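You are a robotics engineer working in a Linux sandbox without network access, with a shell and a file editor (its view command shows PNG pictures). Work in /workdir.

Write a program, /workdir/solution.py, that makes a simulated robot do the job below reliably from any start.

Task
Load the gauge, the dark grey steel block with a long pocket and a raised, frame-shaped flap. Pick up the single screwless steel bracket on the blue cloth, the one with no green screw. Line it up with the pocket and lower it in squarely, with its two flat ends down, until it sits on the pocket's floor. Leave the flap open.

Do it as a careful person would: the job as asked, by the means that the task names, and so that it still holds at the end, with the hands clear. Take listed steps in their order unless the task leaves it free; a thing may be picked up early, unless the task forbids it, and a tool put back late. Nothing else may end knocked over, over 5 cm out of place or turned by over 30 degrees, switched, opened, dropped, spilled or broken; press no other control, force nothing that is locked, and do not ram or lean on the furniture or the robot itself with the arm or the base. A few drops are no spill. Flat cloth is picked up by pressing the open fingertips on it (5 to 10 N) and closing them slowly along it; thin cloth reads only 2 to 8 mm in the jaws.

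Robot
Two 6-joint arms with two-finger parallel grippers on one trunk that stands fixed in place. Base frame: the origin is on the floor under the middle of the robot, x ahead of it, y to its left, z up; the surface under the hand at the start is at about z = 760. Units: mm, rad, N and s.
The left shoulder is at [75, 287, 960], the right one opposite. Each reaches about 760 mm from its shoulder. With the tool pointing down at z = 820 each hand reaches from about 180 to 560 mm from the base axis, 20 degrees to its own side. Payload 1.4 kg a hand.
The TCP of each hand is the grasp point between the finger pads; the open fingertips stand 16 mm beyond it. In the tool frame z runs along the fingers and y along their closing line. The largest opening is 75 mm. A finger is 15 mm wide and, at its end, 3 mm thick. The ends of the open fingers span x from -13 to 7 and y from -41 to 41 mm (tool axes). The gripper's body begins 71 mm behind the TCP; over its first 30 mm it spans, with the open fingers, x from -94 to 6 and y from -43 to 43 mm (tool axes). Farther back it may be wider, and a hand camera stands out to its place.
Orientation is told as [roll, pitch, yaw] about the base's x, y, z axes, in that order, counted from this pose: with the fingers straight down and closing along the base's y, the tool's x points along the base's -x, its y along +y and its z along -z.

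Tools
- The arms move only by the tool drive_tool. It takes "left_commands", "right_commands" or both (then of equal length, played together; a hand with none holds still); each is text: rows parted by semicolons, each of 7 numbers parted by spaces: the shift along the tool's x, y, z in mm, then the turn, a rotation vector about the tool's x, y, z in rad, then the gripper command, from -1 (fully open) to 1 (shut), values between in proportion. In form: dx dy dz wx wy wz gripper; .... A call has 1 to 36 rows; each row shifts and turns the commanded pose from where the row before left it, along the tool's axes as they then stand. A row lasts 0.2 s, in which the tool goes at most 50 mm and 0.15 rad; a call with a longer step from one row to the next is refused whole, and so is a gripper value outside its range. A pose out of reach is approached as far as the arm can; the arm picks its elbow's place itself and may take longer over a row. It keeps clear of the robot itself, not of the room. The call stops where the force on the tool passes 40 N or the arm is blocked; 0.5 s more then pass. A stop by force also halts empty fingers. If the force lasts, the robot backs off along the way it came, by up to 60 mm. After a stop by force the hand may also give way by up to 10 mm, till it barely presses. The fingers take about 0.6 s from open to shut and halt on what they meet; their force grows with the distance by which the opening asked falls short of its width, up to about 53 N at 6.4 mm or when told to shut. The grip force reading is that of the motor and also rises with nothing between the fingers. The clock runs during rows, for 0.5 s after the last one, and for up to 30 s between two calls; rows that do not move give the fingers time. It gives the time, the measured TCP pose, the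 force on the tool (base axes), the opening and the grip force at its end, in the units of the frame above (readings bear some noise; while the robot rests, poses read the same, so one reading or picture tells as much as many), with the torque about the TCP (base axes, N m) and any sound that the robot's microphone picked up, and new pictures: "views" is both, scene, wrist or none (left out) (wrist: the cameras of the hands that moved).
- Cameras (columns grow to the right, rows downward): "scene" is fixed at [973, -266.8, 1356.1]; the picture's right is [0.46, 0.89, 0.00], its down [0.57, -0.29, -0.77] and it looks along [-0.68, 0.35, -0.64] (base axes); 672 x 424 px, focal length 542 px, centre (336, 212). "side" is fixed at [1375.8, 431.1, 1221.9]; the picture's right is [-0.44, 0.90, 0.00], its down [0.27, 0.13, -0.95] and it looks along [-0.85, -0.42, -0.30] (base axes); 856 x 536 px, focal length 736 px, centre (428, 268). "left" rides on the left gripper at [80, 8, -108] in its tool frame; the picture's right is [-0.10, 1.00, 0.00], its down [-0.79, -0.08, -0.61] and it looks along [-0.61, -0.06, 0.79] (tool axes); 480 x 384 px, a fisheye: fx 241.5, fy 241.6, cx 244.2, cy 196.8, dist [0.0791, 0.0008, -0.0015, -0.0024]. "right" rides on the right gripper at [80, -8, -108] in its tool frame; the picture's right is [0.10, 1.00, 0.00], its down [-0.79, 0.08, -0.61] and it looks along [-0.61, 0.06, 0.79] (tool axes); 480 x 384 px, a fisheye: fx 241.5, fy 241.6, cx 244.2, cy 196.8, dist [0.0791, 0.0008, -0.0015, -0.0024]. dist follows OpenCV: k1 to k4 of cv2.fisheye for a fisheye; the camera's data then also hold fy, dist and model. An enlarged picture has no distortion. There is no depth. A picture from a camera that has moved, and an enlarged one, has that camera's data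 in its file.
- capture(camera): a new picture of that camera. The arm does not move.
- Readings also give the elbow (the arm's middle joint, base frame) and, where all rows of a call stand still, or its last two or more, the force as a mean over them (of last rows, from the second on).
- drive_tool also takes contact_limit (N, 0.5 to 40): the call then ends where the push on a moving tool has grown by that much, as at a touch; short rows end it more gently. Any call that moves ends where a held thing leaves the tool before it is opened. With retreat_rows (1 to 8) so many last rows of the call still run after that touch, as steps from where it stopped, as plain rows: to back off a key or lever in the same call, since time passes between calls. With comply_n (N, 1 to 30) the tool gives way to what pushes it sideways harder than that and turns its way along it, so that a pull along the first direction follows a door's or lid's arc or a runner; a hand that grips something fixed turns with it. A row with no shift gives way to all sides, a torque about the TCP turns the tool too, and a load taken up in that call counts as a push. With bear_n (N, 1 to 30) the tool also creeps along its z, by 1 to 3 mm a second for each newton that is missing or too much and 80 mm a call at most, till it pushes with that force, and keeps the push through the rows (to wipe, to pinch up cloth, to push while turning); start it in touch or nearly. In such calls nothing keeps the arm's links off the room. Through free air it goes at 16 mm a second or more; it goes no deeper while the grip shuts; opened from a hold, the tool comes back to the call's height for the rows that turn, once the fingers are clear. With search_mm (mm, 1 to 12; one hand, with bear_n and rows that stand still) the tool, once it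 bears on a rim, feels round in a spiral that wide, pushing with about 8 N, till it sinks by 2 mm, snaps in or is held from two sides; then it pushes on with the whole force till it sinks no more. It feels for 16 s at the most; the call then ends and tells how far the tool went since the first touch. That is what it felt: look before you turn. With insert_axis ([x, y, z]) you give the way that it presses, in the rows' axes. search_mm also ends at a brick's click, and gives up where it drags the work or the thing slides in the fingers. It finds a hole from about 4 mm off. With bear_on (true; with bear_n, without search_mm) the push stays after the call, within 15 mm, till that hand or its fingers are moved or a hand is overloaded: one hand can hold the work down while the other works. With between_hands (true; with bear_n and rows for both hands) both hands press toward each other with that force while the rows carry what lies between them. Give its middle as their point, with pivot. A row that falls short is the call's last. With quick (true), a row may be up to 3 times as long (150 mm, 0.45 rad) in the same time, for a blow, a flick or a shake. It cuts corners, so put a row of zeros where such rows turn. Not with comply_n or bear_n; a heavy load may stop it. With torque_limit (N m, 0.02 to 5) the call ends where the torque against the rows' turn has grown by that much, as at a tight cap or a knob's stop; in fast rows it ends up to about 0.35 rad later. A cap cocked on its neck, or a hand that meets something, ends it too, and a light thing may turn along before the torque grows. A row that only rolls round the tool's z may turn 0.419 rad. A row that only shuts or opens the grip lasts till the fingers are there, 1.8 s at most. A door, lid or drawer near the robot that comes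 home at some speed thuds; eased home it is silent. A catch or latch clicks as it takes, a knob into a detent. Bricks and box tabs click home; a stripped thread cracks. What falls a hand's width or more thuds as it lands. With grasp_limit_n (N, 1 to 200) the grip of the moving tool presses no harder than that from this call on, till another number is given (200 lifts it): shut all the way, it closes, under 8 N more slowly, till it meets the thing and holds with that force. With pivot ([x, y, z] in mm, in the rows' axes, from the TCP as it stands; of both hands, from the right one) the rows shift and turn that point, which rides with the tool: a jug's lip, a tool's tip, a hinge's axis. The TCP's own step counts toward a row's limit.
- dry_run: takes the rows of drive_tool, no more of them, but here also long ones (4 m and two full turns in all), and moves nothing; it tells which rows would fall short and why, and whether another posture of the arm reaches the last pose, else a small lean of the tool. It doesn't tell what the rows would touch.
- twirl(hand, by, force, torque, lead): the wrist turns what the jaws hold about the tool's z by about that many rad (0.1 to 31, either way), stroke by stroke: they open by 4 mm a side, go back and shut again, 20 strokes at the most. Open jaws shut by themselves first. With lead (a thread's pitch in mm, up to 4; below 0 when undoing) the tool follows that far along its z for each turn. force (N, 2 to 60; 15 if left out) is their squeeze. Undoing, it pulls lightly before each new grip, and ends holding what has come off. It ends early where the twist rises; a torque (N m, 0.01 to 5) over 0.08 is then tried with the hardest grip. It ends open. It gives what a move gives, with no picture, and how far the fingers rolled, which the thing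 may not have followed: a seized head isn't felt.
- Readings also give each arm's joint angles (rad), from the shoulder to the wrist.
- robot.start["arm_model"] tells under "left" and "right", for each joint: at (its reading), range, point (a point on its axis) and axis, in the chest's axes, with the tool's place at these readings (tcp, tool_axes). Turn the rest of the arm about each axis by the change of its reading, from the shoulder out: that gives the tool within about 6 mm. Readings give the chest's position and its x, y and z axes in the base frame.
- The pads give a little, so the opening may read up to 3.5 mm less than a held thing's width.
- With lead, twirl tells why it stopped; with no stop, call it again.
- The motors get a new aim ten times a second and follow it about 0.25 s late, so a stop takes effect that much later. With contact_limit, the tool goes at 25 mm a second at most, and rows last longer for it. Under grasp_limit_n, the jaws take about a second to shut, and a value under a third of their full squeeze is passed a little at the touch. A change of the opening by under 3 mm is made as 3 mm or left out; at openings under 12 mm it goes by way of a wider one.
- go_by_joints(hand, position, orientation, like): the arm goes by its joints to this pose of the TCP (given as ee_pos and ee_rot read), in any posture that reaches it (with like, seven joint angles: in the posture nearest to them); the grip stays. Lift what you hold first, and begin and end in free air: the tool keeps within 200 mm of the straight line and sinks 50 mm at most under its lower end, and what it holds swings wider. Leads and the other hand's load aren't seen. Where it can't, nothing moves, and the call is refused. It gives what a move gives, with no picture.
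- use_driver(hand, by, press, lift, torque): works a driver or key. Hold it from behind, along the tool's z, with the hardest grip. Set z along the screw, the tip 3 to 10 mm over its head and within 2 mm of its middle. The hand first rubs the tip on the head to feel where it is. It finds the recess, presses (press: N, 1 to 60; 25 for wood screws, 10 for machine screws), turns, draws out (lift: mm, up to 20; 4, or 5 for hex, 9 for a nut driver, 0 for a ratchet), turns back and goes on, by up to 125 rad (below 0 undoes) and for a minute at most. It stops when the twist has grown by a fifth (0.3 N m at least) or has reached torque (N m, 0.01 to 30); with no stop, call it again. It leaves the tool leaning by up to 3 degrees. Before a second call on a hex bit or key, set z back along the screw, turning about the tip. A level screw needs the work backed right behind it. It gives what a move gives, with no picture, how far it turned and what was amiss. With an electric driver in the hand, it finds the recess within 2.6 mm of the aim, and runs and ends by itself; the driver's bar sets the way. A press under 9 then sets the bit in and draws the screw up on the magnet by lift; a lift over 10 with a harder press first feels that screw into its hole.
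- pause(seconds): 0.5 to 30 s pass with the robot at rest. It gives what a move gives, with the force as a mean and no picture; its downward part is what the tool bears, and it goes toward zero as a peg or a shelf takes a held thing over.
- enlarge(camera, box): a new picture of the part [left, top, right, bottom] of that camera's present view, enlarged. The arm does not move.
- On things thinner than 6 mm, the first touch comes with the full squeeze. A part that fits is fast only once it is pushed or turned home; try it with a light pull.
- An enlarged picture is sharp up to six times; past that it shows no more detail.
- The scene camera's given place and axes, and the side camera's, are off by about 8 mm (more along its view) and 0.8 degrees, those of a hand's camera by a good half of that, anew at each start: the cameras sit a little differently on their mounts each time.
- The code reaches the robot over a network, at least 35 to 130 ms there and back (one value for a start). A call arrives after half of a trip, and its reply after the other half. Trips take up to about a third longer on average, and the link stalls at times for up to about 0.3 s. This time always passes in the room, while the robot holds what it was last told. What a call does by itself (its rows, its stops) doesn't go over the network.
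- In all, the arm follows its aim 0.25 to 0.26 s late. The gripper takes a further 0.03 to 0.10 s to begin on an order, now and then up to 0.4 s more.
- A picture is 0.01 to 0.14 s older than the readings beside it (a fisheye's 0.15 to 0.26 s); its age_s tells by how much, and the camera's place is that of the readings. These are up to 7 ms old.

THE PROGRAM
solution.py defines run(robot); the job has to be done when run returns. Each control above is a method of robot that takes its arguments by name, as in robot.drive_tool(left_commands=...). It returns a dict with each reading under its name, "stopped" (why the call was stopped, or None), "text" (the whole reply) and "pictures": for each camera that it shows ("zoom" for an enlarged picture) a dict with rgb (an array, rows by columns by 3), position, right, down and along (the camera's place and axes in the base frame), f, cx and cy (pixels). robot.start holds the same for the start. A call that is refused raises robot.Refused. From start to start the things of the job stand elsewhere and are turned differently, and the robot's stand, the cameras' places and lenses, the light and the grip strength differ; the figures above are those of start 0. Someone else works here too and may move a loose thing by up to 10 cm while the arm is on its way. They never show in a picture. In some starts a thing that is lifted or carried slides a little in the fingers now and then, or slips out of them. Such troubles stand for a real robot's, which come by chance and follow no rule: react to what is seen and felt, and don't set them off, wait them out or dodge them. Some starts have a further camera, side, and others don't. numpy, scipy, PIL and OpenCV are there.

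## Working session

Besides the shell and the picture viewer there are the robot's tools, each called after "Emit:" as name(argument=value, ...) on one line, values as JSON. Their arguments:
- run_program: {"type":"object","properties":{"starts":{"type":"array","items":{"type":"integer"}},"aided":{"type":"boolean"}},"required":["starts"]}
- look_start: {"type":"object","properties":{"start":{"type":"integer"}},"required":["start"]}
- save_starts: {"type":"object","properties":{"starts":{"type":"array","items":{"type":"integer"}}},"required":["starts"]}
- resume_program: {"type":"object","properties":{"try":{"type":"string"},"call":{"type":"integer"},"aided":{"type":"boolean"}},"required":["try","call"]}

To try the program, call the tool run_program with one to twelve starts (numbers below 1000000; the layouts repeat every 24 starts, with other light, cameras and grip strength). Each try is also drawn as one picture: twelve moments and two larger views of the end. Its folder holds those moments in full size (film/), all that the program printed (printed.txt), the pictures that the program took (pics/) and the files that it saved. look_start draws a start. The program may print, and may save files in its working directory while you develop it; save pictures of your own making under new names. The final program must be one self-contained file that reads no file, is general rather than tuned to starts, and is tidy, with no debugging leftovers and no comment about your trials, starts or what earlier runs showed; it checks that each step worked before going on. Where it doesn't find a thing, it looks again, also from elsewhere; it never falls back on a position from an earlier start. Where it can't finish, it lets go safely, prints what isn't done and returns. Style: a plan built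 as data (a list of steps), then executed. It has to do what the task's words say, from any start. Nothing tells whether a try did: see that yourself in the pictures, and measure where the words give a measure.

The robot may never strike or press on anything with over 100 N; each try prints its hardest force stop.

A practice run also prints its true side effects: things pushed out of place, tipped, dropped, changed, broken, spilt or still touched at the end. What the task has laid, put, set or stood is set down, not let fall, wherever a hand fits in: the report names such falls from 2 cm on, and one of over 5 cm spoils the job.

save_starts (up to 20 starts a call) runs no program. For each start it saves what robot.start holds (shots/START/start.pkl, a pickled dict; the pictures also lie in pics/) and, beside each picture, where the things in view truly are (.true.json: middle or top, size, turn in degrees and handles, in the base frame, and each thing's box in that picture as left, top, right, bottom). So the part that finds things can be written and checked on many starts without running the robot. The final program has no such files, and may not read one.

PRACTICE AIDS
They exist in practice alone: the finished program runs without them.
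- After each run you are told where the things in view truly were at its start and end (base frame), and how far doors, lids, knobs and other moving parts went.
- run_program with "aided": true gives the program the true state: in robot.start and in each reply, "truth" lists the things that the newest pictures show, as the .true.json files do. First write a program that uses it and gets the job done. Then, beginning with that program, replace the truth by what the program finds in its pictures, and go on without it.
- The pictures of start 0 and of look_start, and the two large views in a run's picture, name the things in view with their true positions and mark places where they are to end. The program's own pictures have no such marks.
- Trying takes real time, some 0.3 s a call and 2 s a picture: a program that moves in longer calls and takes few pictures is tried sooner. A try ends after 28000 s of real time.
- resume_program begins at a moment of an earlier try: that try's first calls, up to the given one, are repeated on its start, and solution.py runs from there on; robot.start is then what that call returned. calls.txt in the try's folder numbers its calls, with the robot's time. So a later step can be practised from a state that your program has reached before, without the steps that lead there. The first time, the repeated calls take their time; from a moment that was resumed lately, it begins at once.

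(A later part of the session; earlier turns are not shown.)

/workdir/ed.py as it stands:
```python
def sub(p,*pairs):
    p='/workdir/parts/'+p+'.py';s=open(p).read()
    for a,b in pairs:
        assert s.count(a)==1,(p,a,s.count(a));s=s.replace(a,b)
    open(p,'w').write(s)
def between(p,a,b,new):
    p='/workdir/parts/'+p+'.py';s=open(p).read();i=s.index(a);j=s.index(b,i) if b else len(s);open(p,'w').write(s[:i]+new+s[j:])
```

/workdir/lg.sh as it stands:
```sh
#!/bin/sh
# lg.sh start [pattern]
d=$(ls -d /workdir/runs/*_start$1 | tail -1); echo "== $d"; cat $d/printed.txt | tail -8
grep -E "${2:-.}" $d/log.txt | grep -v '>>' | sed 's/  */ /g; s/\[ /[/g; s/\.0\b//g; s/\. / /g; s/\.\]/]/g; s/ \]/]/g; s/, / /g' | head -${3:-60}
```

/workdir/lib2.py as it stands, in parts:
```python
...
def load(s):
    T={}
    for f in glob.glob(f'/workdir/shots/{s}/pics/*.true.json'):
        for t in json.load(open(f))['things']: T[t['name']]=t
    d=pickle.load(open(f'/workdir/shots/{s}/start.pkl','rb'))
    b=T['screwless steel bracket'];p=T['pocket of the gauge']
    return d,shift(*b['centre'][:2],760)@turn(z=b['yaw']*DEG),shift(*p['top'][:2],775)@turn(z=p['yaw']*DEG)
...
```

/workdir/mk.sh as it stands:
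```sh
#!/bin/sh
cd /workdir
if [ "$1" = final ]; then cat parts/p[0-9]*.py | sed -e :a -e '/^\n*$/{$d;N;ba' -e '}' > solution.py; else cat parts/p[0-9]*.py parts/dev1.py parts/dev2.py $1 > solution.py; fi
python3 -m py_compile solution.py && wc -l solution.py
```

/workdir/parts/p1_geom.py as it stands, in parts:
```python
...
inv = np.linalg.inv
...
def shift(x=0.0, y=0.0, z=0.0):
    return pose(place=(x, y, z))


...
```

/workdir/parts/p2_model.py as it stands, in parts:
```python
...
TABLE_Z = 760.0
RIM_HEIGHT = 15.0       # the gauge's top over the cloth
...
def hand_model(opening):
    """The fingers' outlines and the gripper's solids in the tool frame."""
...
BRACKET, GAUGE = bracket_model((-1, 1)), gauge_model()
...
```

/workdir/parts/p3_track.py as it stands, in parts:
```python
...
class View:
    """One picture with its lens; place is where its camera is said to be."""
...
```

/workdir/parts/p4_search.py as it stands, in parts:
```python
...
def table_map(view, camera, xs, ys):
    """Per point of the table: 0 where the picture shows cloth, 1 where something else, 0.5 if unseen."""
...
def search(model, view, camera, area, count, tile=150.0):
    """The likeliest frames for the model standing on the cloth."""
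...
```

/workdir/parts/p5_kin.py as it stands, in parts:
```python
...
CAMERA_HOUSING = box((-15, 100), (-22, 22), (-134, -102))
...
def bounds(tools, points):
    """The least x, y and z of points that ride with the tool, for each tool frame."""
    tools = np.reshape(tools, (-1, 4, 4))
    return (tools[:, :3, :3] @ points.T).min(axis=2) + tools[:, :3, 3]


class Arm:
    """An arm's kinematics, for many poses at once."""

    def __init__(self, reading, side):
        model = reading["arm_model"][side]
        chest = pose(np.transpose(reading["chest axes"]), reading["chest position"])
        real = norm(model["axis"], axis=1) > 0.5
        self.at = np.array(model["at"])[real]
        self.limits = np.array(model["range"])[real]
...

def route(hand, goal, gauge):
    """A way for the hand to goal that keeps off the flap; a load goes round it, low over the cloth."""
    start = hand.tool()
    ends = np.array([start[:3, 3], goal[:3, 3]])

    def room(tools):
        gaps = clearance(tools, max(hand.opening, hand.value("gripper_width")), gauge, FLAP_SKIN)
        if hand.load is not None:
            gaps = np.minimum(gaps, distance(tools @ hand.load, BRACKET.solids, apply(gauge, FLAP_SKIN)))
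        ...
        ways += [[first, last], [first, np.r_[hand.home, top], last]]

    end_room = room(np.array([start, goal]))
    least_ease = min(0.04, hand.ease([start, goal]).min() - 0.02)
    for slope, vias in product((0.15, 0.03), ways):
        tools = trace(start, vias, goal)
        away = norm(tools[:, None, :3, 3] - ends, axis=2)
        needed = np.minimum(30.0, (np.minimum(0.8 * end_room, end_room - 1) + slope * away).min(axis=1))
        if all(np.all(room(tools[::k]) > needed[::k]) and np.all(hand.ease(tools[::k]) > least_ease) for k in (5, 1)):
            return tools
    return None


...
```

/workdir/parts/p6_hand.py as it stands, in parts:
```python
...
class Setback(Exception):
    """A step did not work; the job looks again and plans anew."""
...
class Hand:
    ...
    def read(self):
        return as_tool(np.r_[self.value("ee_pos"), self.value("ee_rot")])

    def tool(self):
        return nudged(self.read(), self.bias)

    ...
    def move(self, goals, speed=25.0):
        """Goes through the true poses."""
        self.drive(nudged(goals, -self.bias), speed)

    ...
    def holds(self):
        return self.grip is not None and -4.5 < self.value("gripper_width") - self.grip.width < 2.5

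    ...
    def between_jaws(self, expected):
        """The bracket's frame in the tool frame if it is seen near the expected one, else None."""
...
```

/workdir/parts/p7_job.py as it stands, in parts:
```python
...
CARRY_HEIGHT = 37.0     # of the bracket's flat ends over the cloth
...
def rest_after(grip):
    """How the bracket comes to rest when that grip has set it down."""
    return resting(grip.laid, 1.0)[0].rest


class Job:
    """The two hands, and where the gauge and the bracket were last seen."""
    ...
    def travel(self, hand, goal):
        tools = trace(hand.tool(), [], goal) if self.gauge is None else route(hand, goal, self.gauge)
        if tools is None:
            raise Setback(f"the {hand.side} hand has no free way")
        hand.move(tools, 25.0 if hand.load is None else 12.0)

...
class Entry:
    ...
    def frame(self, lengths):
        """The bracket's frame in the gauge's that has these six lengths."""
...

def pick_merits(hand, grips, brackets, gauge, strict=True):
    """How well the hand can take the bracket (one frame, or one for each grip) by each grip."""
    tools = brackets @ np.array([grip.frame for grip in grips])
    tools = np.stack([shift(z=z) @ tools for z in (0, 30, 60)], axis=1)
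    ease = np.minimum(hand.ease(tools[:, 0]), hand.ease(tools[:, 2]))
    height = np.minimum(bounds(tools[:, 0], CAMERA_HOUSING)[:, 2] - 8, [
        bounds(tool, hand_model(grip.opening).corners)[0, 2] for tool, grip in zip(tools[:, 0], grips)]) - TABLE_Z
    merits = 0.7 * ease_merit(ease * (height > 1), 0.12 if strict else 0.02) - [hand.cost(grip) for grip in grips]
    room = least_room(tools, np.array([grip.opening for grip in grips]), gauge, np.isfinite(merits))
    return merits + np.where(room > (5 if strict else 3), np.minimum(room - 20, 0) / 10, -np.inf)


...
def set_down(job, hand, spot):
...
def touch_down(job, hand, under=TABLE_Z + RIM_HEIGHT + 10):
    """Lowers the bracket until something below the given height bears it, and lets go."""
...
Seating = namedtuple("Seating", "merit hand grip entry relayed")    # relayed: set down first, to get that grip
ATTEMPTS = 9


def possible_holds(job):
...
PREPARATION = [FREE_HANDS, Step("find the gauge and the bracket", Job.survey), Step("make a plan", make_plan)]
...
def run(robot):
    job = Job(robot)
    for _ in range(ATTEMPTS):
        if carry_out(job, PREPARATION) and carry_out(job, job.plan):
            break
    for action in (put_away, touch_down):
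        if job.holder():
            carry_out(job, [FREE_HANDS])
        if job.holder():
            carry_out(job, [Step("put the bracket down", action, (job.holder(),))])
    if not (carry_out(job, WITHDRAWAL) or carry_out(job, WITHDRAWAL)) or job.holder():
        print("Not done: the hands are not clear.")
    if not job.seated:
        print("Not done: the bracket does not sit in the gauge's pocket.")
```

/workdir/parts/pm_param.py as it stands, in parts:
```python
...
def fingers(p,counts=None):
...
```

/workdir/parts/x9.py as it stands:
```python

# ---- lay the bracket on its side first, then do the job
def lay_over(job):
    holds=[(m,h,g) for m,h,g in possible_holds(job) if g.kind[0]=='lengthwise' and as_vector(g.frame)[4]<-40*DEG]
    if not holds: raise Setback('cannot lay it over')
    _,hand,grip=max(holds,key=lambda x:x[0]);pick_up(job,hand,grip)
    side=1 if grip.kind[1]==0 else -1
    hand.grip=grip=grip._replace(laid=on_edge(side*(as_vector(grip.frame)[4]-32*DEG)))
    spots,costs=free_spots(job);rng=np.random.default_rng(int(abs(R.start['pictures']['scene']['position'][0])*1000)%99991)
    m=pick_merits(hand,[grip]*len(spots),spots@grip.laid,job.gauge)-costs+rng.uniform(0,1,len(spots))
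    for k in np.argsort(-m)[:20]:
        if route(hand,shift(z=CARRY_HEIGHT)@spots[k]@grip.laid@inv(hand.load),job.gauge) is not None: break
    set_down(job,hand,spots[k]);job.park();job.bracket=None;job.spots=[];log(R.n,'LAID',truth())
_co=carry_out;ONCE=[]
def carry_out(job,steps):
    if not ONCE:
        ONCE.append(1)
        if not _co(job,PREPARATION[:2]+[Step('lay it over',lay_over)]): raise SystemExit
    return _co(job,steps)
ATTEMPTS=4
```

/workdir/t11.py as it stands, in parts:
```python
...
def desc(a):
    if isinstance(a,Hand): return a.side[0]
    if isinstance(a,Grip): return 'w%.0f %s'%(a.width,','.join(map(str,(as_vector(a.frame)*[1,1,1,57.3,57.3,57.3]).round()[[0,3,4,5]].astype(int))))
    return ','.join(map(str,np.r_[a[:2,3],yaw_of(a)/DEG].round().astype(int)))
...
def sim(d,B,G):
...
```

Emit:
run_program(starts=[1249,1252,1255,1261,1264,1269], aided=true)

```text
start 1249: the program ran to its end; ended at 256 s after 154 calls; force stops 0; side effects: none; picture: runs/034_start1249/film.png
truly, at the start (base frame, mm): screwless steel bracket middle [426.0, 110.0, 770.0], turned 98.0 degrees; pocket of the gauge top [638.0, -71.0, 769.0], turned -69.0 degrees; brown liner paper middle [420.0, 450.0, 760.0], its own corners [[556.0, 289.0, 760.0], [533.0, 629.0, 760.0], [283.0, 611.0, 760.0], [307.0, 272.0, 760.0]], 100% lying open; flap of the gauge middle [670.0, -59.0, 821.0], turned to 100.0 degrees (shut 0.0, open 100.0); steel pocket gauge middle [634.0, -72.0, 772.0], turned -69.0 degrees
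truly, at the end (base frame, mm): screwless steel bracket middle [639.0, -71.0, 780.0], turned 111.0 degrees; pocket of the gauge top [638.0, -71.0, 769.0], turned -69.0 degrees; brown liner paper middle [420.0, 450.0, 760.0], its own corners [[556.0, 289.0, 760.0], [533.0, 629.0, 760.0], [283.0, 611.0, 760.0], [307.0, 272.0, 760.0]], 100% lying open; cream rag middle [540.0, -493.0, 777.0], its own corners [[533.0, -516.0, 761.0], [449.0, -506.0, 779.0], [533.0, -363.0, 761.0], [624.0, -503.0, 761.0]], 35% lying open
truly, parts that move: flap of the gauge turns from 0 (shut) to 100 (open) degrees: 100 at the start, 100 to 100 on the way, 100 at the end

start 1252: the program ran to its end; ended at 21 s after 15 calls; force stops 0; side effects: reject was dragged, not carried; picture: runs/034_start1252/film.png
truly, at the start (base frame, mm): screwless steel bracket middle [456.0, 114.0, 770.0], turned -72.0 degrees; pocket of the gauge top [544.0, -90.0, 769.0], turned 152.0 degrees; flap of the gauge middle [528.0, -120.0, 821.0], turned to 100.0 degrees (shut 0.0, open 100.0); brown liner paper middle [420.0, 400.0, 760.0], its own corners [[556.0, 239.0, 760.0], [533.0, 579.0, 760.0], [283.0, 561.0, 760.0], [307.0, 222.0, 760.0]], 100% lying open; steel pocket gauge middle [546.0, -86.0, 772.0], turned 152.0 degrees
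truly, at the end (base frame, mm): screwless steel bracket middle [514.0, 41.0, 770.0], turned -68.0 degrees; pocket of the gauge top [544.0, -90.0, 769.0], turned 152.0 degrees; steel pocket gauge middle [546.0, -86.0, 772.0], turned 152.0 degrees; flap of the gauge middle [528.0, -120.0, 821.0], turned to 100.0 degrees (shut 0.0, open 100.0); brown liner paper middle [420.0, 400.0, 760.0], its own corners [[556.0, 239.0, 760.0], [533.0, 579.0, 760.0], [283.0, 561.0, 760.0], [307.0, 222.0, 760.0]], 100% lying open; cream rag middle [540.0, -543.0, 777.0], its own corners [[533.0, -566.0, 761.0], [449.0, -556.0, 779.0], [533.0, -413.0, 761.0], [624.0, -553.0, 761.0]], 35% lying open
truly, parts that move: flap of the gauge turns from 0 (shut) to 100 (open) degrees: 100 at the start, 100 to 100 on the way, 100 at the end
Could not lay it over: the bracket is not where it was.

start 1255: the program ran to its end; ended at 316 s after 237 calls; force stops 0; side effects: none; picture: runs/034_start1255/film.png
truly, at the start (base frame, mm): screwless steel bracket middle [356.0, 116.0, 770.0], turned -112.0 degrees; pocket of the gauge top [348.0, -134.0, 769.0], turned -64.0 degrees; flap of the gauge middle [379.0, -119.0, 821.0], turned to 100.0 degrees (shut 0.0, open 100.0); steel pocket gauge middle [344.0, -136.0, 772.0], turned -64.0 degrees; brown liner paper middle [370.0, 400.0, 760.0], its own corners [[506.0, 239.0, 760.0], [483.0, 578.0, 760.0], [233.0, 561.0, 760.0], [257.0, 222.0, 760.0]], 100% lying open
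truly, at the end (base frame, mm): screwless steel bracket middle [348.0, -134.0, 780.0], turned -65.0 degrees; pocket of the gauge top [348.0, -134.0, 769.0], turned -64.0 degrees; brown liner paper middle [370.0, 400.0, 760.0], its own corners [[506.0, 239.0, 760.0], [483.0, 578.0, 760.0], [233.0, 561.0, 760.0], [257.0, 222.0, 760.0]], 100% lying open; flap of the gauge middle [379.0, -119.0, 821.0], turned to 100.0 degrees (shut 0.0, open 100.0); steel pocket gauge middle [344.0, -136.0, 772.0], turned -64.0 degrees; cream rag middle [490.0, -543.0, 777.0], its own corners [[483.0, -566.0, 761.0], [399.0, -556.0, 779.0], [483.0, -413.0, 761.0], [574.0, -553.0, 761.0]], 35% lying open
truly, parts that move: flap of the gauge turns from 0 (shut) to 100 (open) degrees: 100 at the start, 100 to 100 on the way, 100 at the end

start 1261: the program ran to its end; ended at 755 s after 644 calls; force stops 0; side effects: reject tipped; reject on the floor; picture: runs/034_start1261/film.png
truly, at the start (base frame, mm): screwless steel bracket middle [372.0, 92.0, 770.0], turned 62.0 degrees; pocket of the gauge top [389.0, -151.0, 769.0], turned -172.0 degrees; flap of the gauge middle [394.0, -184.0, 821.0], turned to 100.0 degrees (shut 0.0, open 100.0); steel pocket gauge middle [388.0, -147.0, 772.0], turned -172.0 degrees; brown liner paper middle [420.0, 400.0, 760.0], its own corners [[557.0, 239.0, 760.0], [533.0, 578.0, 760.0], [283.0, 561.0, 760.0], [307.0, 222.0, 760.0]], 100% lying open
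truly, at the end (base frame, mm): pocket of the gauge top [389.0, -151.0, 769.0], turned -172.0 degrees; brown liner paper middle [420.0, 400.0, 760.0], its own corners [[557.0, 239.0, 760.0], [533.0, 578.0, 760.0], [283.0, 561.0, 760.0], [307.0, 222.0, 760.0]], 100% lying open; flap of the gauge middle [394.0, -184.0, 821.0], turned to 100.0 degrees (shut 0.0, open 100.0); steel pocket gauge middle [388.0, -147.0, 772.0], turned -172.0 degrees; cream rag middle [540.0, -543.0, 777.0], its own corners [[533.0, -566.0, 761.0], [449.0, -557.0, 779.0], [533.0, -414.0, 761.0], [624.0, -553.0, 761.0]], 35% lying open
truly, parts that move: flap of the gauge turns from 0 (shut) to 100 (open) degrees: 100 at the start, 100 to 100 on the way, 100 at the end
Could not set it down for a better grip: the left hand stopped: stopped in row 2 (left hand): the held thing left the tool; the commanded pose is now the measured one.
Could not find the gauge and the bracket: the screwless bracket is nowhere to be seen.
Could not find the gauge and the bracket: the screwless bracket is nowhere to be seen.
Could not find the gauge and the bracket: the screwless bracket is nowhere to be seen.
Not done: the bracket does not sit in the gauge's pocket.

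start 1264: the program ran to its end; ended at 46 s after 37 calls; force stops 0; side effects: reject tipped; reject is still touched; picture: runs/034_start1264/film.png
truly, at the start (base frame, mm): screwless steel bracket middle [385.0, 135.0, 770.0], turned 17.0 degrees; pocket of the gauge top [398.0, -188.0, 769.0], turned -1.0 degrees; flap of the gauge middle [399.0, -154.0, 821.0], turned to 100.0 degrees (shut 0.0, open 100.0); steel pocket gauge middle [398.0, -192.0, 772.0], turned -1.0 degrees; brown liner paper middle [420.0, 350.0, 760.0], its own corners [[556.0, 189.0, 760.0], [533.0, 529.0, 760.0], [283.0, 511.0, 760.0], [307.0, 172.0, 760.0]], 100% lying open
truly, at the end (base frame, mm): screwless steel bracket middle [334.0, 19.0, 779.0], turned -41.0 degrees; pocket of the gauge top [398.0, -188.0, 769.0], turned -1.0 degrees; flap of the gauge middle [399.0, -154.0, 821.0], turned to 100.0 degrees (shut 0.0, open 100.0); steel pocket gauge middle [398.0, -192.0, 772.0], turned -1.0 degrees; brown liner paper middle [420.0, 350.0, 760.0], its own corners [[556.0, 189.0, 760.0], [533.0, 529.0, 760.0], [283.0, 511.0, 760.0], [307.0, 172.0, 760.0]], 100% lying open; cream rag middle [540.0, -593.0, 777.0], its own corners [[533.0, -616.0, 761.0], [449.0, -606.0, 779.0], [533.0, -463.0, 761.0], [624.0, -603.0, 761.0]], 35% lying open
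truly, parts that move: flap of the gauge turns from 0 (shut) to 100 (open) degrees: 100 at the start, 100 to 100 on the way, 100 at the end
Could not lay it over: the bracket did not come down on the cloth.

start 1269: the program ran to its end; ended at 17 s after 12 calls; force stops 0; side effects: reject was dragged, not carried; picture: runs/034_start1269/film.png
truly, at the start (base frame, mm): screwless steel bracket middle [494.0, 116.0, 770.0], turned -68.0 degrees; pocket of the gauge top [499.0, -152.0, 769.0], turned -63.0 degrees; brown liner paper middle [420.0, 400.0, 760.0], its own corners [[556.0, 239.0, 760.0], [533.0, 579.0, 760.0], [283.0, 561.0, 760.0], [307.0, 222.0, 760.0]], 100% lying open; flap of the gauge middle [529.0, -137.0, 821.0], turned to 100.0 degrees (shut 0.0, open 100.0); steel pocket gauge middle [495.0, -154.0, 772.0], turned -63.0 degrees
truly, at the end (base frame, mm): screwless steel bracket middle [421.0, 117.0, 770.0], turned -69.0 degrees; pocket of the gauge top [499.0, -152.0, 769.0], turned -63.0 degrees; flap of the gauge middle [529.0, -137.0, 821.0], turned to 100.0 degrees (shut 0.0, open 100.0); steel pocket gauge middle [495.0, -154.0, 772.0], turned -63.0 degrees; brown liner paper middle [420.0, 400.0, 760.0], its own corners [[556.0, 239.0, 760.0], [533.0, 579.0, 760.0], [283.0, 561.0, 760.0], [307.0, 222.0, 760.0]], 100% lying open; cream rag middle [540.0, -543.0, 777.0], its own corners [[533.0, -566.0, 761.0], [449.0, -556.0, 779.0], [533.0, -413.0, 761.0], [624.0, -553.0, 761.0]], 35% lying open
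truly, parts that move: flap of the gauge turns from 0 (shut) to 100 (open) degrees: 100 at the start, 100 to 100 on the way, 100 at the end
Could not lay it over: the bracket is not where it was.
```

```bash
cd /workdir; ./lg.sh 1261 'plan|<<|!!|LAID|jaws' 24 | tail -24 | cut -c1-190; ./lg.sh 1249 'plan (p|s)|<< set|!!|LAID' | cut -c1-150; ./lg.sh 1255 'plan (p|s)|<< set|!!|LAID' | cut -c1-150
```

```text
== /workdir/runs/034_start1261
Could not set it down for a better grip: the left hand stopped: stopped in row 2 (left hand): the held thing left the tool; the commanded pose is now the measured one.
Could not find the gauge and the bracket: the screwless bracket is nowhere to be seen.
Could not find the gauge and the bracket: the screwless bracket is nowhere to be seen.
Could not find the gauge and the bracket: the screwless bracket is nowhere to be seen.
Not done: the bracket does not sit in the gauge's pocket.
18 jaws B0.99/384 [-0.3 0.1 0.4 -0 0.1 0] 75
21 jaws B1.00/341 [-0 -0 -0.2 0.1 0.1 0.1] 66.3
21 << pick_up cpu 0.8 ([370 94 803] 62 0 [792 813])
36 << set_down cpu 0.1 ([430 132 770] -174 120 [751 789])
37 LAID ([430 132 770] -174 120 [751 789])
 plan look at the gauge ['right' '[-12 -1 28 -174 12 1]']
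 plan pick up the bracket ['left' 'grip w21 [-43 9 6 0 71 90] cost 1.43']
 plan set it down for a better grip ['left' '[390 40 760 0 0 -40]']
 plan pick up the bracket ['right' 'grip w12 [-12 -1 28 -6 -12 -179] cost 0.30']
 plan G [387.15 -147.59 775 0 0 -171.81] B [427.98 126.91 775.01 119 0 -178.85]
46 << make_plan cpu 2 ([430 132 770] -174 120 [751 789])
50 << look_over cpu 1.2 ([430 132 770] -174 120 [751 789])
62 jaws B0.89/385 [0.6 -0.2 -0.4 -0.1 0.1 -0] 36
65 jaws B0.92/354 [-0.3 0.8 -1.2 0.3 -0 -0.1] 20.1
65 << pick_up cpu 2.6 ([425 133 799] -175 119 [779 820])
72 !! set_down Setback('the left hand stopped: stopped in row 2 (left hand): the held thing left the tool; the commanded pose is now the measured one') ([298 -77 58] -164 65 [18 99])
== /workdir/runs/034_start1249
37 << set_down cpu 0.1 ([507 87 770] 180 120 [751 789])
38 LAID ([507 87 770] 180 120 [751 789])
 plan pick up the bracket ['left' 'grip w21 [43 9 6 0 71 90] cost 1.43']
 plan set it down for a better grip ['left' '[510 80 760 0 0 140]']
 plan pick up the bracket ['right' 'grip w67 [0 12 21 0 -48 -90] cost 0.60']
84 << set_down cpu 0.1 ([522 80 770] 124 0 [760 780])
== /workdir/runs/034_start1255
42 << set_down cpu 0.1 ([366 96 774] -39 105 [755 792])
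43 LAID ([366 96 774] -39 105 [755 792])
 plan pick up the bracket ['left' 'grip w21 [-43 -9 -2 180 -65 -90] cost 3.67']
 plan set it down for a better grip ['left' '[350 40 760 0 0 -160]']
 plan pick up the bracket ['right' 'grip w21 [-43 -8 8 0 57 -90] cost 0.94']
 plan set it down for a better grip ['right' '[350 40 760 0 0 -120]']
 plan pick up the bracket ['right' 'grip w12 [-12 -1 28 -6 -12 -179] cost 0.30']
117 << set_down cpu 0.1 ([356 34 774] -157 105 [755 792])
151 << set_down cpu 0.1 ([353 38 770] -130 0 [760 780])
```

View /workdir/runs/034_start1261/film.png

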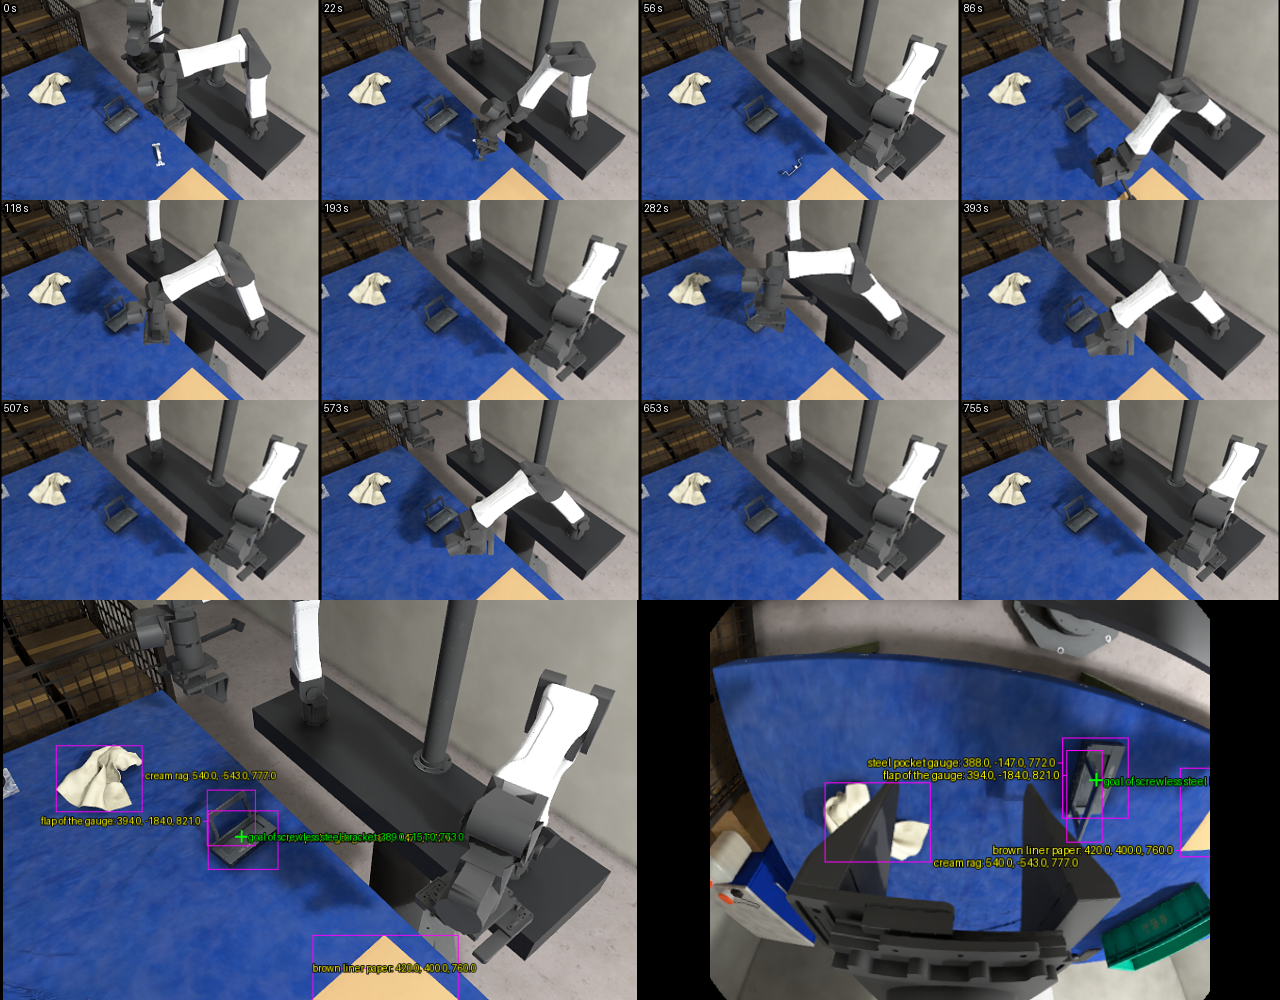

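```bash
cd /workdir; cat > rd.py <<'E'
import sys,re,glob
d=sorted(glob.glob('/workdir/runs/*_start'+sys.argv[1]))[-1];s=sys.argv[2]
for b in open(d+'/replies.txt').read().split('## ')[1:]:
    n=int(b.split()[0])
    if int(sys.argv[3])<=n<=int(sys.argv[4]) and 'drive_tool' in b[:20]:
        print(n,*[(re.search(k+': (.*)',b) or [0,''])[1] for k in (s+'_ee_pos',s+'_ee_rot',s+'_force',s+'_gripper_width',s+'_grip_force','heard')])
E
python3 rd.py 1261 left 63 73; echo; python3 rd.py 1249 left 66 83; echo; python3 rd.py 1255 right 134 150; echo;  python3 rd.py 1264 left 22 37
```

```text
63 [471.6, 137.6, 780.6] [-0.025, -0.866, -1.458] [0.9, -0.1, 2.3] 20.1 22.0 
64 [467.9, 138.8, 809.2] [-0.057, -0.858, -1.431] [1.3, -0.3, -1.8] 20.1 21.9 
66 [395.0, 92.6, 818.3] [-0.04, 0.077, 0.089] [-6.6, 3.1, 1.1] 18.0 20.4 
67 [355.8, 70.2, 814.7] [0.003, 0.555, 0.866] [4.6, -1.0, -1.7] 17.7 22.4 
68 [360.0, 69.0, 800.2] [-0.023, 0.546, 0.853] [-0.9, -0.6, 1.3] 17.7 22.0 
69 [360.2, 68.8, 798.8] [-0.023, 0.548, 0.855] [-1.9, 0.4, 2.5] 17.7 21.3 
70 [360.1, 68.5, 798.7] [-0.025, 0.552, 0.855] [-1.5, 0.7, 2.4] 17.7 21.9 
71 [360.3, 68.3, 798.4] [-0.026, 0.56, 0.858] [-0.7, 0.4, 4.0] 17.7 21.5 
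72 [359.8, 68.9, 788.6] [-0.023, 0.562, 0.861] [-1.9, 0.1, 2.1] 0.0 37.3 thud, thud
73 [359.7, 68.6, 788.9] [-0.023, 0.562, 0.861] [0.1, 0.1, 0.6] 0.0 37.8 

66 [456.0, 91.5, 815.4] [-0.108, -0.895, -1.443] [-0.5, 0.0, -2.0] 19.9 26.3 
68 [474.0, 106.5, 818.5] [-0.009, 0.429, -2.271] [3.3, -3.5, -0.8] 19.9 26.0 
69 [476.9, 103.9, 807.2] [0.025, 0.43, -2.26] [0.2, 0.6, 2.2] 19.9 27.1 
70 [476.5, 104.1, 802.8] [0.021, 0.429, -2.262] [-1.2, 1.1, 1.4] 19.9 26.1 
71 [476.7, 104.0, 799.4] [0.019, 0.429, -2.262] [0.0, 0.7, 0.8] 19.9 26.7 
72 [477.0, 103.7, 798.5] [0.023, 0.429, -2.26] [0.0, 0.9, 1.2] 19.9 26.0 
73 [476.6, 103.9, 794.4] [0.019, 0.429, -2.262] [-0.5, -0.5, 1.2] 19.9 25.8 
74 [476.3, 103.9, 791.8] [0.018, 0.429, -2.264] [0.3, 0.6, 1.8] 19.9 25.8 
75 [477.2, 103.6, 788.9] [0.023, 0.429, -2.262] [1.5, 0.1, 1.0] 19.9 26.7 
76 [476.3, 103.9, 786.1] [0.019, 0.429, -2.263] [-1.5, 0.7, 2.2] 19.9 25.9 
77 [476.9, 103.4, 783.1] [0.021, 0.431, -2.263] [-1.9, 1.9, 2.2] 19.9 26.5 
78 [477.1, 103.7, 783.0] [0.022, 0.431, -2.264] [-1.8, 1.7, 2.7] 19.9 25.9 
79 [476.9, 103.5, 782.6] [0.023, 0.436, -2.262] [-1.8, 2.1, 3.9] 19.9 26.5 
80 [476.9, 103.7, 781.7] [0.022, 0.442, -2.262] [-2.2, 1.6, 4.4] 19.9 26.4 
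81 [477.0, 103.5, 782.4] [0.024, 0.442, -2.26] [0.9, 1.0, 0.0] 19.9 26.6 
82 [477.1, 103.7, 782.4] [0.024, 0.441, -2.259] [-0.1, 0.6, -0.1] 35.0 0.0 
83 [464.3, 95.4, 803.5] [-0.002, 0.441, -2.272] [1.0, 0.2, -2.6] 35.0 0.0 

135 [369.1, 79.8, 818.3] [-0.026, 0.51, 2.599] [0.1, -1.1, 1.4] 20.1 26.0 
136 [369.5, 80.9, 796.6] [-0.03, 0.51, 2.597] [-0.2, -0.4, 0.7] 20.1 25.6 
137 [369.5, 80.5, 793.1] [-0.028, 0.51, 2.599] [-1.0, -1.0, 1.3] 20.1 25.9 
138 [369.4, 80.4, 789.8] [-0.025, 0.509, 2.6] [1.0, -0.1, 2.1] 20.1 26.2 
139 [369.4, 80.8, 788.2] [-0.03, 0.51, 2.597] [0.5, -0.9, 1.1] 20.1 26.2 
140 [369.7, 81.5, 786.3] [-0.031, 0.51, 2.597] [0.9, 1.3, 1.7] 20.1 25.7 
141 [369.7, 81.5, 786.0] [-0.031, 0.51, 2.597] [0.2, 0.6, 2.9] 20.1 26.2 
142 [369.6, 81.5, 784.5] [-0.032, 0.511, 2.599] [-0.6, -0.9, 3.4] 19.8 26.0 
143 [369.7, 81.3, 782.9] [-0.029, 0.518, 2.601] [-2.4, -3.1, 3.7] 19.8 26.1 
144 [369.8, 81.4, 782.4] [-0.028, 0.523, 2.604] [-2.8, -3.9, 4.5] 20.1 25.8 
145 [369.5, 81.6, 781.1] [-0.026, 0.529, 2.607] [-2.0, -2.7, 4.2] 20.1 26.1 
146 [369.2, 81.8, 780.7] [-0.024, 0.536, 2.611] [-3.4, -3.4, 6.1] 20.1 26.3 
147 [369.4, 81.7, 780.6] [-0.024, 0.541, 2.613] [-2.8, -3.8, 6.6] 20.1 26.1 
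148 [369.4, 81.2, 781.3] [-0.021, 0.545, 2.618] [-0.4, -4.0, 0.2] 20.1 25.9 
149 [371.0, 85.0, 782.2] [-0.044, 0.546, 2.607] [1.5, 5.9, 0.0] 35.0 0.1 
150 [354.9, 85.3, 801.4] [-0.002, 0.552, 2.625] [-0.1, -0.2, -1.9] 35.0 0.0 

22 [382.6, 145.7, 773.5] [-0.092, -0.74, -1.225] [-2.2, -0.4, 0.6] 66.4 57.7 
23 [378.7, 146.9, 804.3] [-0.106, -0.733, -1.215] [-0.4, 0.3, -2.8] 66.4 58.6 
26 [337.0, 27.4, 821.6] [-0.074, 0.503, -2.293] [-4.1, 8.2, 1.9] 66.4 58.0 
27 [337.2, 26.7, 821.7] [-0.072, 0.501, -2.292] [-1.9, 5.1, 1.1] 66.4 58.0 
28 [338.6, 24.3, 801.0] [-0.063, 0.501, -2.288] [-0.8, -0.3, 1.6] 66.4 57.7 
29 [338.5, 24.3, 799.3] [-0.063, 0.501, -2.29] [0.1, 1.1, 3.0] 66.4 57.8 
30 [338.8, 24.4, 799.1] [-0.063, 0.503, -2.29] [0.0, -0.9, 3.0] 66.4 58.1 
31 [338.9, 24.3, 799.0] [-0.061, 0.506, -2.292] [-0.8, 1.4, 4.1] 66.4 58.0 
32 [339.0, 24.1, 798.9] [-0.061, 0.513, -2.295] [-2.1, 1.4, 4.9] 66.4 57.9 
33 [339.1, 23.8, 798.6] [-0.06, 0.518, -2.299] [-1.4, -0.7, 6.6] 66.4 58.0 
34 [338.8, 23.6, 798.5] [-0.059, 0.522, -2.3] [-2.2, 0.1, 6.4] 66.4 57.9 
35 [338.9, 23.5, 798.3] [-0.061, 0.526, -2.304] [-2.7, 1.3, 7.7] 66.4 57.9 
36 [338.3, 22.8, 797.9] [-0.064, 0.536, -2.313] [-2.7, 1.2, 8.5] 66.4 58.0 
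37 [338.3, 22.8, 797.8] [-0.065, 0.538, -2.314] [-4.0, 0.9, 8.8] 66.4 57.5 
```

```bash
cd /workdir && cat > parts/x10.py <<'E'

def run(robot):
    r=robot.enlarge(camera='left',box=[60,60,420,330])
    cv2.imwrite('hold.png',np.asarray(r['pictures']['zoom']['rgb'])[...,::-1]);print([{k:t[k] for k in ('centre','yaw','tilt','foot_top_z')} for t in r['truth'] if 'screwless' in t['name']])
E
./mk.sh parts/x10.py
```

```text
1813 solution.py
```

Emit:
resume_program(try="034_start1261", call=67, aided=true)

```text
start 1261: the program ran to its end; ended at 104 s after 1 calls; force stops 0; side effects: reject tipped; reject is still touched; picture: runs/035_start1261/film.png
truly, at the start (base frame, mm): screwless steel bracket middle [372.0, 92.0, 770.0], turned 62.0 degrees; pocket of the gauge top [389.0, -151.0, 769.0], turned -172.0 degrees; flap of the gauge middle [394.0, -184.0, 821.0], turned to 100.0 degrees (shut 0.0, open 100.0); steel pocket gauge middle [388.0, -147.0, 772.0], turned -172.0 degrees; brown liner paper middle [420.0, 400.0, 760.0], its own corners [[557.0, 239.0, 760.0], [533.0, 578.0, 760.0], [283.0, 561.0, 760.0], [307.0, 222.0, 760.0]], 100% lying open
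truly, at the end (base frame, mm): screwless steel bracket middle [365.0, 20.0, 794.0], turned -57.0 degrees; pocket of the gauge top [389.0, -151.0, 769.0], turned -172.0 degrees; steel pocket gauge middle [388.0, -147.0, 772.0], turned -172.0 degrees; flap of the gauge middle [394.0, -184.0, 821.0], turned to 100.0 degrees (shut 0.0, open 100.0); brown liner paper middle [420.0, 400.0, 760.0], its own corners [[557.0, 239.0, 760.0], [533.0, 578.0, 760.0], [283.0, 561.0, 760.0], [307.0, 222.0, 760.0]], 100% lying open; cream rag middle [540.0, -543.0, 777.0], its own corners [[533.0, -566.0, 761.0], [449.0, -557.0, 779.0], [533.0, -414.0, 761.0], [624.0, -553.0, 761.0]], 35% lying open
truly, parts that move: flap of the gauge turns from 0 (shut) to 100 (open) degrees: 100 at the start, 100 to 100 on the way, 100 at the end
[{'centre': [365.0, 20.0, 794.0], 'yaw': -57.0, 'tilt': 80, 'foot_top_z': [776.0, 813.0]}]
```

View /workdir/runs/035_start1261/hold.png

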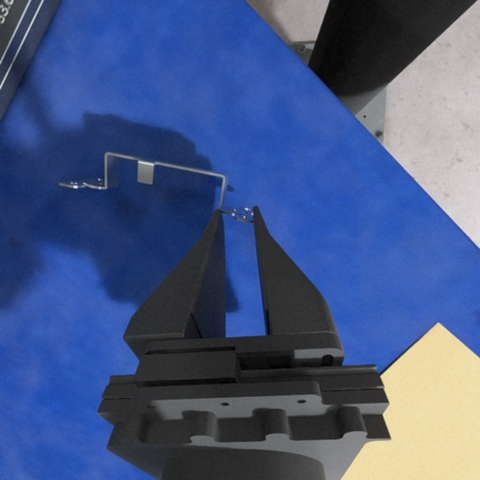

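```bash
cd /workdir && sed -n '/^def check_hold/,/^def line_up/p' parts/p7_job.py
```

```text
def check_hold(hand):
    load = hand.between_jaws(hand.load) if hand.holds() else None
    if load is None:
        raise Setback("the bracket has shifted in the fingers")
    hand.load = load


def set_down(job, hand, spot):
    grip = hand.grip
    laid = spot @ grip.laid
    goal = laid @ inv(hand.load)
    if bounds(goal, CAMERA_HOUSING)[0, 2] < TABLE_Z + 10:      # it has sagged; the cloth will right it
        goal = laid @ grip.frame
    job.travel(hand, shift(z=CARRY_HEIGHT) @ goal)
    hand.move([shift(z=14) @ goal], 6.0)
    if not hand.holds():
        raise Setback("the bracket has slipped out")
    touch_down(job, hand, laid[2, 3] + 10)
    job.bracket = spot @ rest_after(grip)


def touch_down(job, hand, under=TABLE_Z + RIM_HEIGHT + 10):
    """Lowers the bracket until something below the given height bears it, and lets go."""
    heights = [hand.read()[2, 3]]
    while len(heights) < 4 or heights[-4] - heights[-1] > 2.0 or (hand.tool() @ hand.load)[2, 3] > under:
        if len(heights) > 30 or hand.read()[2, 3] - hand.aim[2, 3] > 25:
            raise Setback("the bracket did not come down on the cloth")
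        hand.drive([shift(z=-3) @ hand.aim], 3.0)
        heights.append(hand.read()[2, 3])
    hand.release()
    hand.rise(LOOK_HEIGHT)


def line_up(job, hand):
```

```bash
cd /workdir && cat > e.py <<'E'
from ed import *
s=open('parts/p7_job.py').read()
a=s.index('def set_down');b=s.index('def touch_down')
s=s[:a]+'''def set_down(job, hand, spot):
    grip = hand.grip

    def over_spot(height):
        goal = spot @ grip.laid @ inv(hand.load)
        if ground_room(goal, grip) < 2:     # it has turned in the fingers; the cloth will right it
            goal = spot @ grip.laid @ grip.frame
        return shift(z=height - height_of(goal @ hand.load, BRACKET.corners)) @ goal

    job.travel(hand, over_spot(CARRY_HEIGHT))
    seen = hand.between_jaws(hand.load)
    hand.load = hand.load if seen is None else seen
    hand.move([over_spot(14)], 6.0)
    if not hand.holds():
        raise Setback("the bracket has slipped out")
    touch_down(job, hand, 10)
    job.bracket = spot @ rest_after(grip)


'''+s[b:]
open('parts/p7_job.py','w').write(s)
sub('p7_job',
("under=TABLE_Z + RIM_HEIGHT + 10","under=RIM_HEIGHT + 10"),
("""    while len(heights) < 4 or heights[-4] - heights[-1] > 2.0 or (hand.tool() @ hand.load)[2, 3] > under:
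""","""    while (len(heights) < 4 or heights[-4] - heights[-1] > 2.0
           or height_of(hand.tool() @ hand.load, BRACKET.corners) > under):
"""),
("""    height = np.minimum(bounds(tools[:, 0], CAMERA_HOUSING)[:, 2] - 8, [
        bounds(tool, hand_model(grip.opening).corners)[0, 2] for tool, grip in zip(tools[:, 0], grips)]) - TABLE_Z
""","""    height = np.array([ground_room(tool, grip) for tool, grip in zip(tools[:, 0], grips)])
"""),
("""def pick_merits(""",'''def ground_room(tool, grip):
    """How far the hand keeps off the cloth; its camera is given more room than its fingers."""
    return min(height_of(tool, CAMERA_HOUSING) - 8, height_of(tool, hand_model(grip.opening).corners))


def pick_merits('''))
sub('p5_kin',
("class Arm:",'''def height_of(frame, points):
    """How high over the cloth the lowest of the points is that ride with the frame."""
    return bounds(frame, points)[0, 2] - TABLE_Z


class Arm:'''))
E
python3 e.py
cat > t33.py <<'E'
import t11
from t11 import *
OUT=[]
def rt(h,goal,G):
    r=route(h,goal,G);h.tool=lambda:goal
    if r is not None and h.load is not None: OUT.append((r@h.load)[:,0,3].min())
    return ''
t11.rt=rt
for s in range(24):
    d,B,G=load(s);OUT.clear();sim(d,B,G);v=View(d['pictures']['scene']);xs=np.arange(150,420,2.);m=table_map(v,v.place,xs,np.arange(-350,200,5.))
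    e=xs[np.argmax((m<.2).mean(axis=0)>.25)];print('%d: edge %.0f load %.0f (%+.0f)'%(s,e,min(OUT),min(OUT)-e),end='; ')
E
python3 t33.py
```

```text
0: edge 260 load 430 (+170); 1: edge 270 load 437 (+167); 2: edge 308 load 390 (+82); 3: edge 312 load 296 (-16); 4: edge 250 load 469 (+219); 5: edge 244 load 372 (+128); 6: edge 298 load 350 (+52); 7: edge 220 load 262 (+42); 8: edge 274 load 200 (-74); 9: edge 236 load 390 (+154); 10: edge 320 load 404 (+84); 11: edge 238 load 430 (+192); 12: edge 232 load 405 (+173); 13: edge 218 load 373 (+155); 14: edge 310 load 550 (+240); 15: edge 270 load 332 (+62); 16: edge 258 load 385 (+127); 17: edge 212 load 406 (+194); 18: edge 248 load 339 (+91); 19: edge 234 load 317 (+83); 20: edge 250 load 454 (+204); 21: edge 228 load 417 (+189); 22: edge 264 load 313 (+49); 23: edge 330 load 470 (+140); 
```

```bash
cd /workdir && cat > t34.py <<'E'
import t11,lib2
from t11 import *
src=open('parts/p5_kin.py').read();src=src[src.index('def route'):src.index('# ----',src.index('def route'))]
exec(src.replace("def route(hand, goal, gauge)","def route2(hand, goal, gauge, edge)").replace("        if all(np.all(room","        if (tools@hand.load)[:,0,3].min()>edge and all(np.all(room"))
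def rt(h,goal,G):
    o=''
    if h.load is not None:
        for e in (0,E,E+15,E+30):
            r=route2(h,goal,G,min(e,(goal@h.load)[0,3]-5));L=None if r is None else (r@h.load)[:,:3,3]
            o+=' [none]' if r is None else ' [n%d x%.0f z%.0f out%d high%d]'%(len(r),L[:,0].min(),L[:,2].max()-760,(L[:,0]<E+10).sum(),(L[:,2]>812).sum())
    h.tool=lambda:goal
    return o
t11.rt=rt
for s,E in ((3,312),(8,274),(7,220),(22,264),(6,298),(5,244),(16,258)):
    d,B,G=load(s);print(s,desc(G),sim(d,B,G).split('room')[-1])
E
python3 t34.py
```

```text
3 480,-208,32  4 [n28 x296 z37 out8 high0] [n23 x430 z132 out0 high22] [n23 x430 z132 out0 high22] [n23 x430 z132 out0 high22]
8 424,-80,56  4 [n43 x200 z37 out16 high0] [n24 x325 z132 out0 high23] [n24 x325 z132 out0 high23] [n24 x325 z132 out0 high23]
7 348,-134,-64  4 [n17 x262 z37 out0 high0] [n17 x262 z37 out0 high0] [n17 x262 z37 out0 high0] [n17 x262 z37 out0 high0]
22 422,-218,-47  11 [n25 x313 z37 out0 high0] [n25 x313 z37 out0 high0] [n25 x313 z37 out0 high0] [n25 x313 z37 out0 high0]
6 454,-38,19  4 [n23 x350 z132 out0 high22] [n23 x350 z132 out0 high22] [n23 x350 z132 out0 high22] [n23 x350 z132 out0 high22]
5 410,9,-30  2 [n34 x372 z132 out0 high33] [n34 x372 z132 out0 high33] [n34 x372 z132 out0 high33] [n34 x372 z132 out0 high33]
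16 398,-188,-1  4 [n30 x385 z133 out0 high29] [n30 x385 z133 out0 high29] [n30 x385 z133 out0 high29] [n30 x385 z133 out0 high29]
```

```bash
cd /workdir && cat > e.py <<'E'
from ed import *
sub('p7_job',
("""    job = Job(robot)
    for _ in range(ATTEMPTS):
        if carry_out(job, PREPARATION) and carry_out(job, job.plan):
            break
""","""    job, planless = Job(robot), 0
    for _ in range(ATTEMPTS):
        planless = 0 if carry_out(job, PREPARATION) else planless + 1
        if planless == PLANLESS_ATTEMPTS or (not planless and carry_out(job, job.plan)):
            break
"""),
("ATTEMPTS = 9\n","ATTEMPTS = 9\nPLANLESS_ATTEMPTS = 3   # in a row\n"))
E
python3 e.py
sed -i "s/        if not _co(job,PREPARATION\[:2\]+\[Step('lay it over',lay_over)\]): raise SystemExit/        any(_co(job,PREPARATION[:2]+[Step('lay it over',lay_over)]) or job.holder() for _ in range(2))/; s/^ATTEMPTS=4/ATTEMPTS=6/" parts/x9.py; ./mk.sh parts/x9.py; mkdir -p bak/036; cp parts/*.py bak/036/
```

```text
1846 solution.py
```

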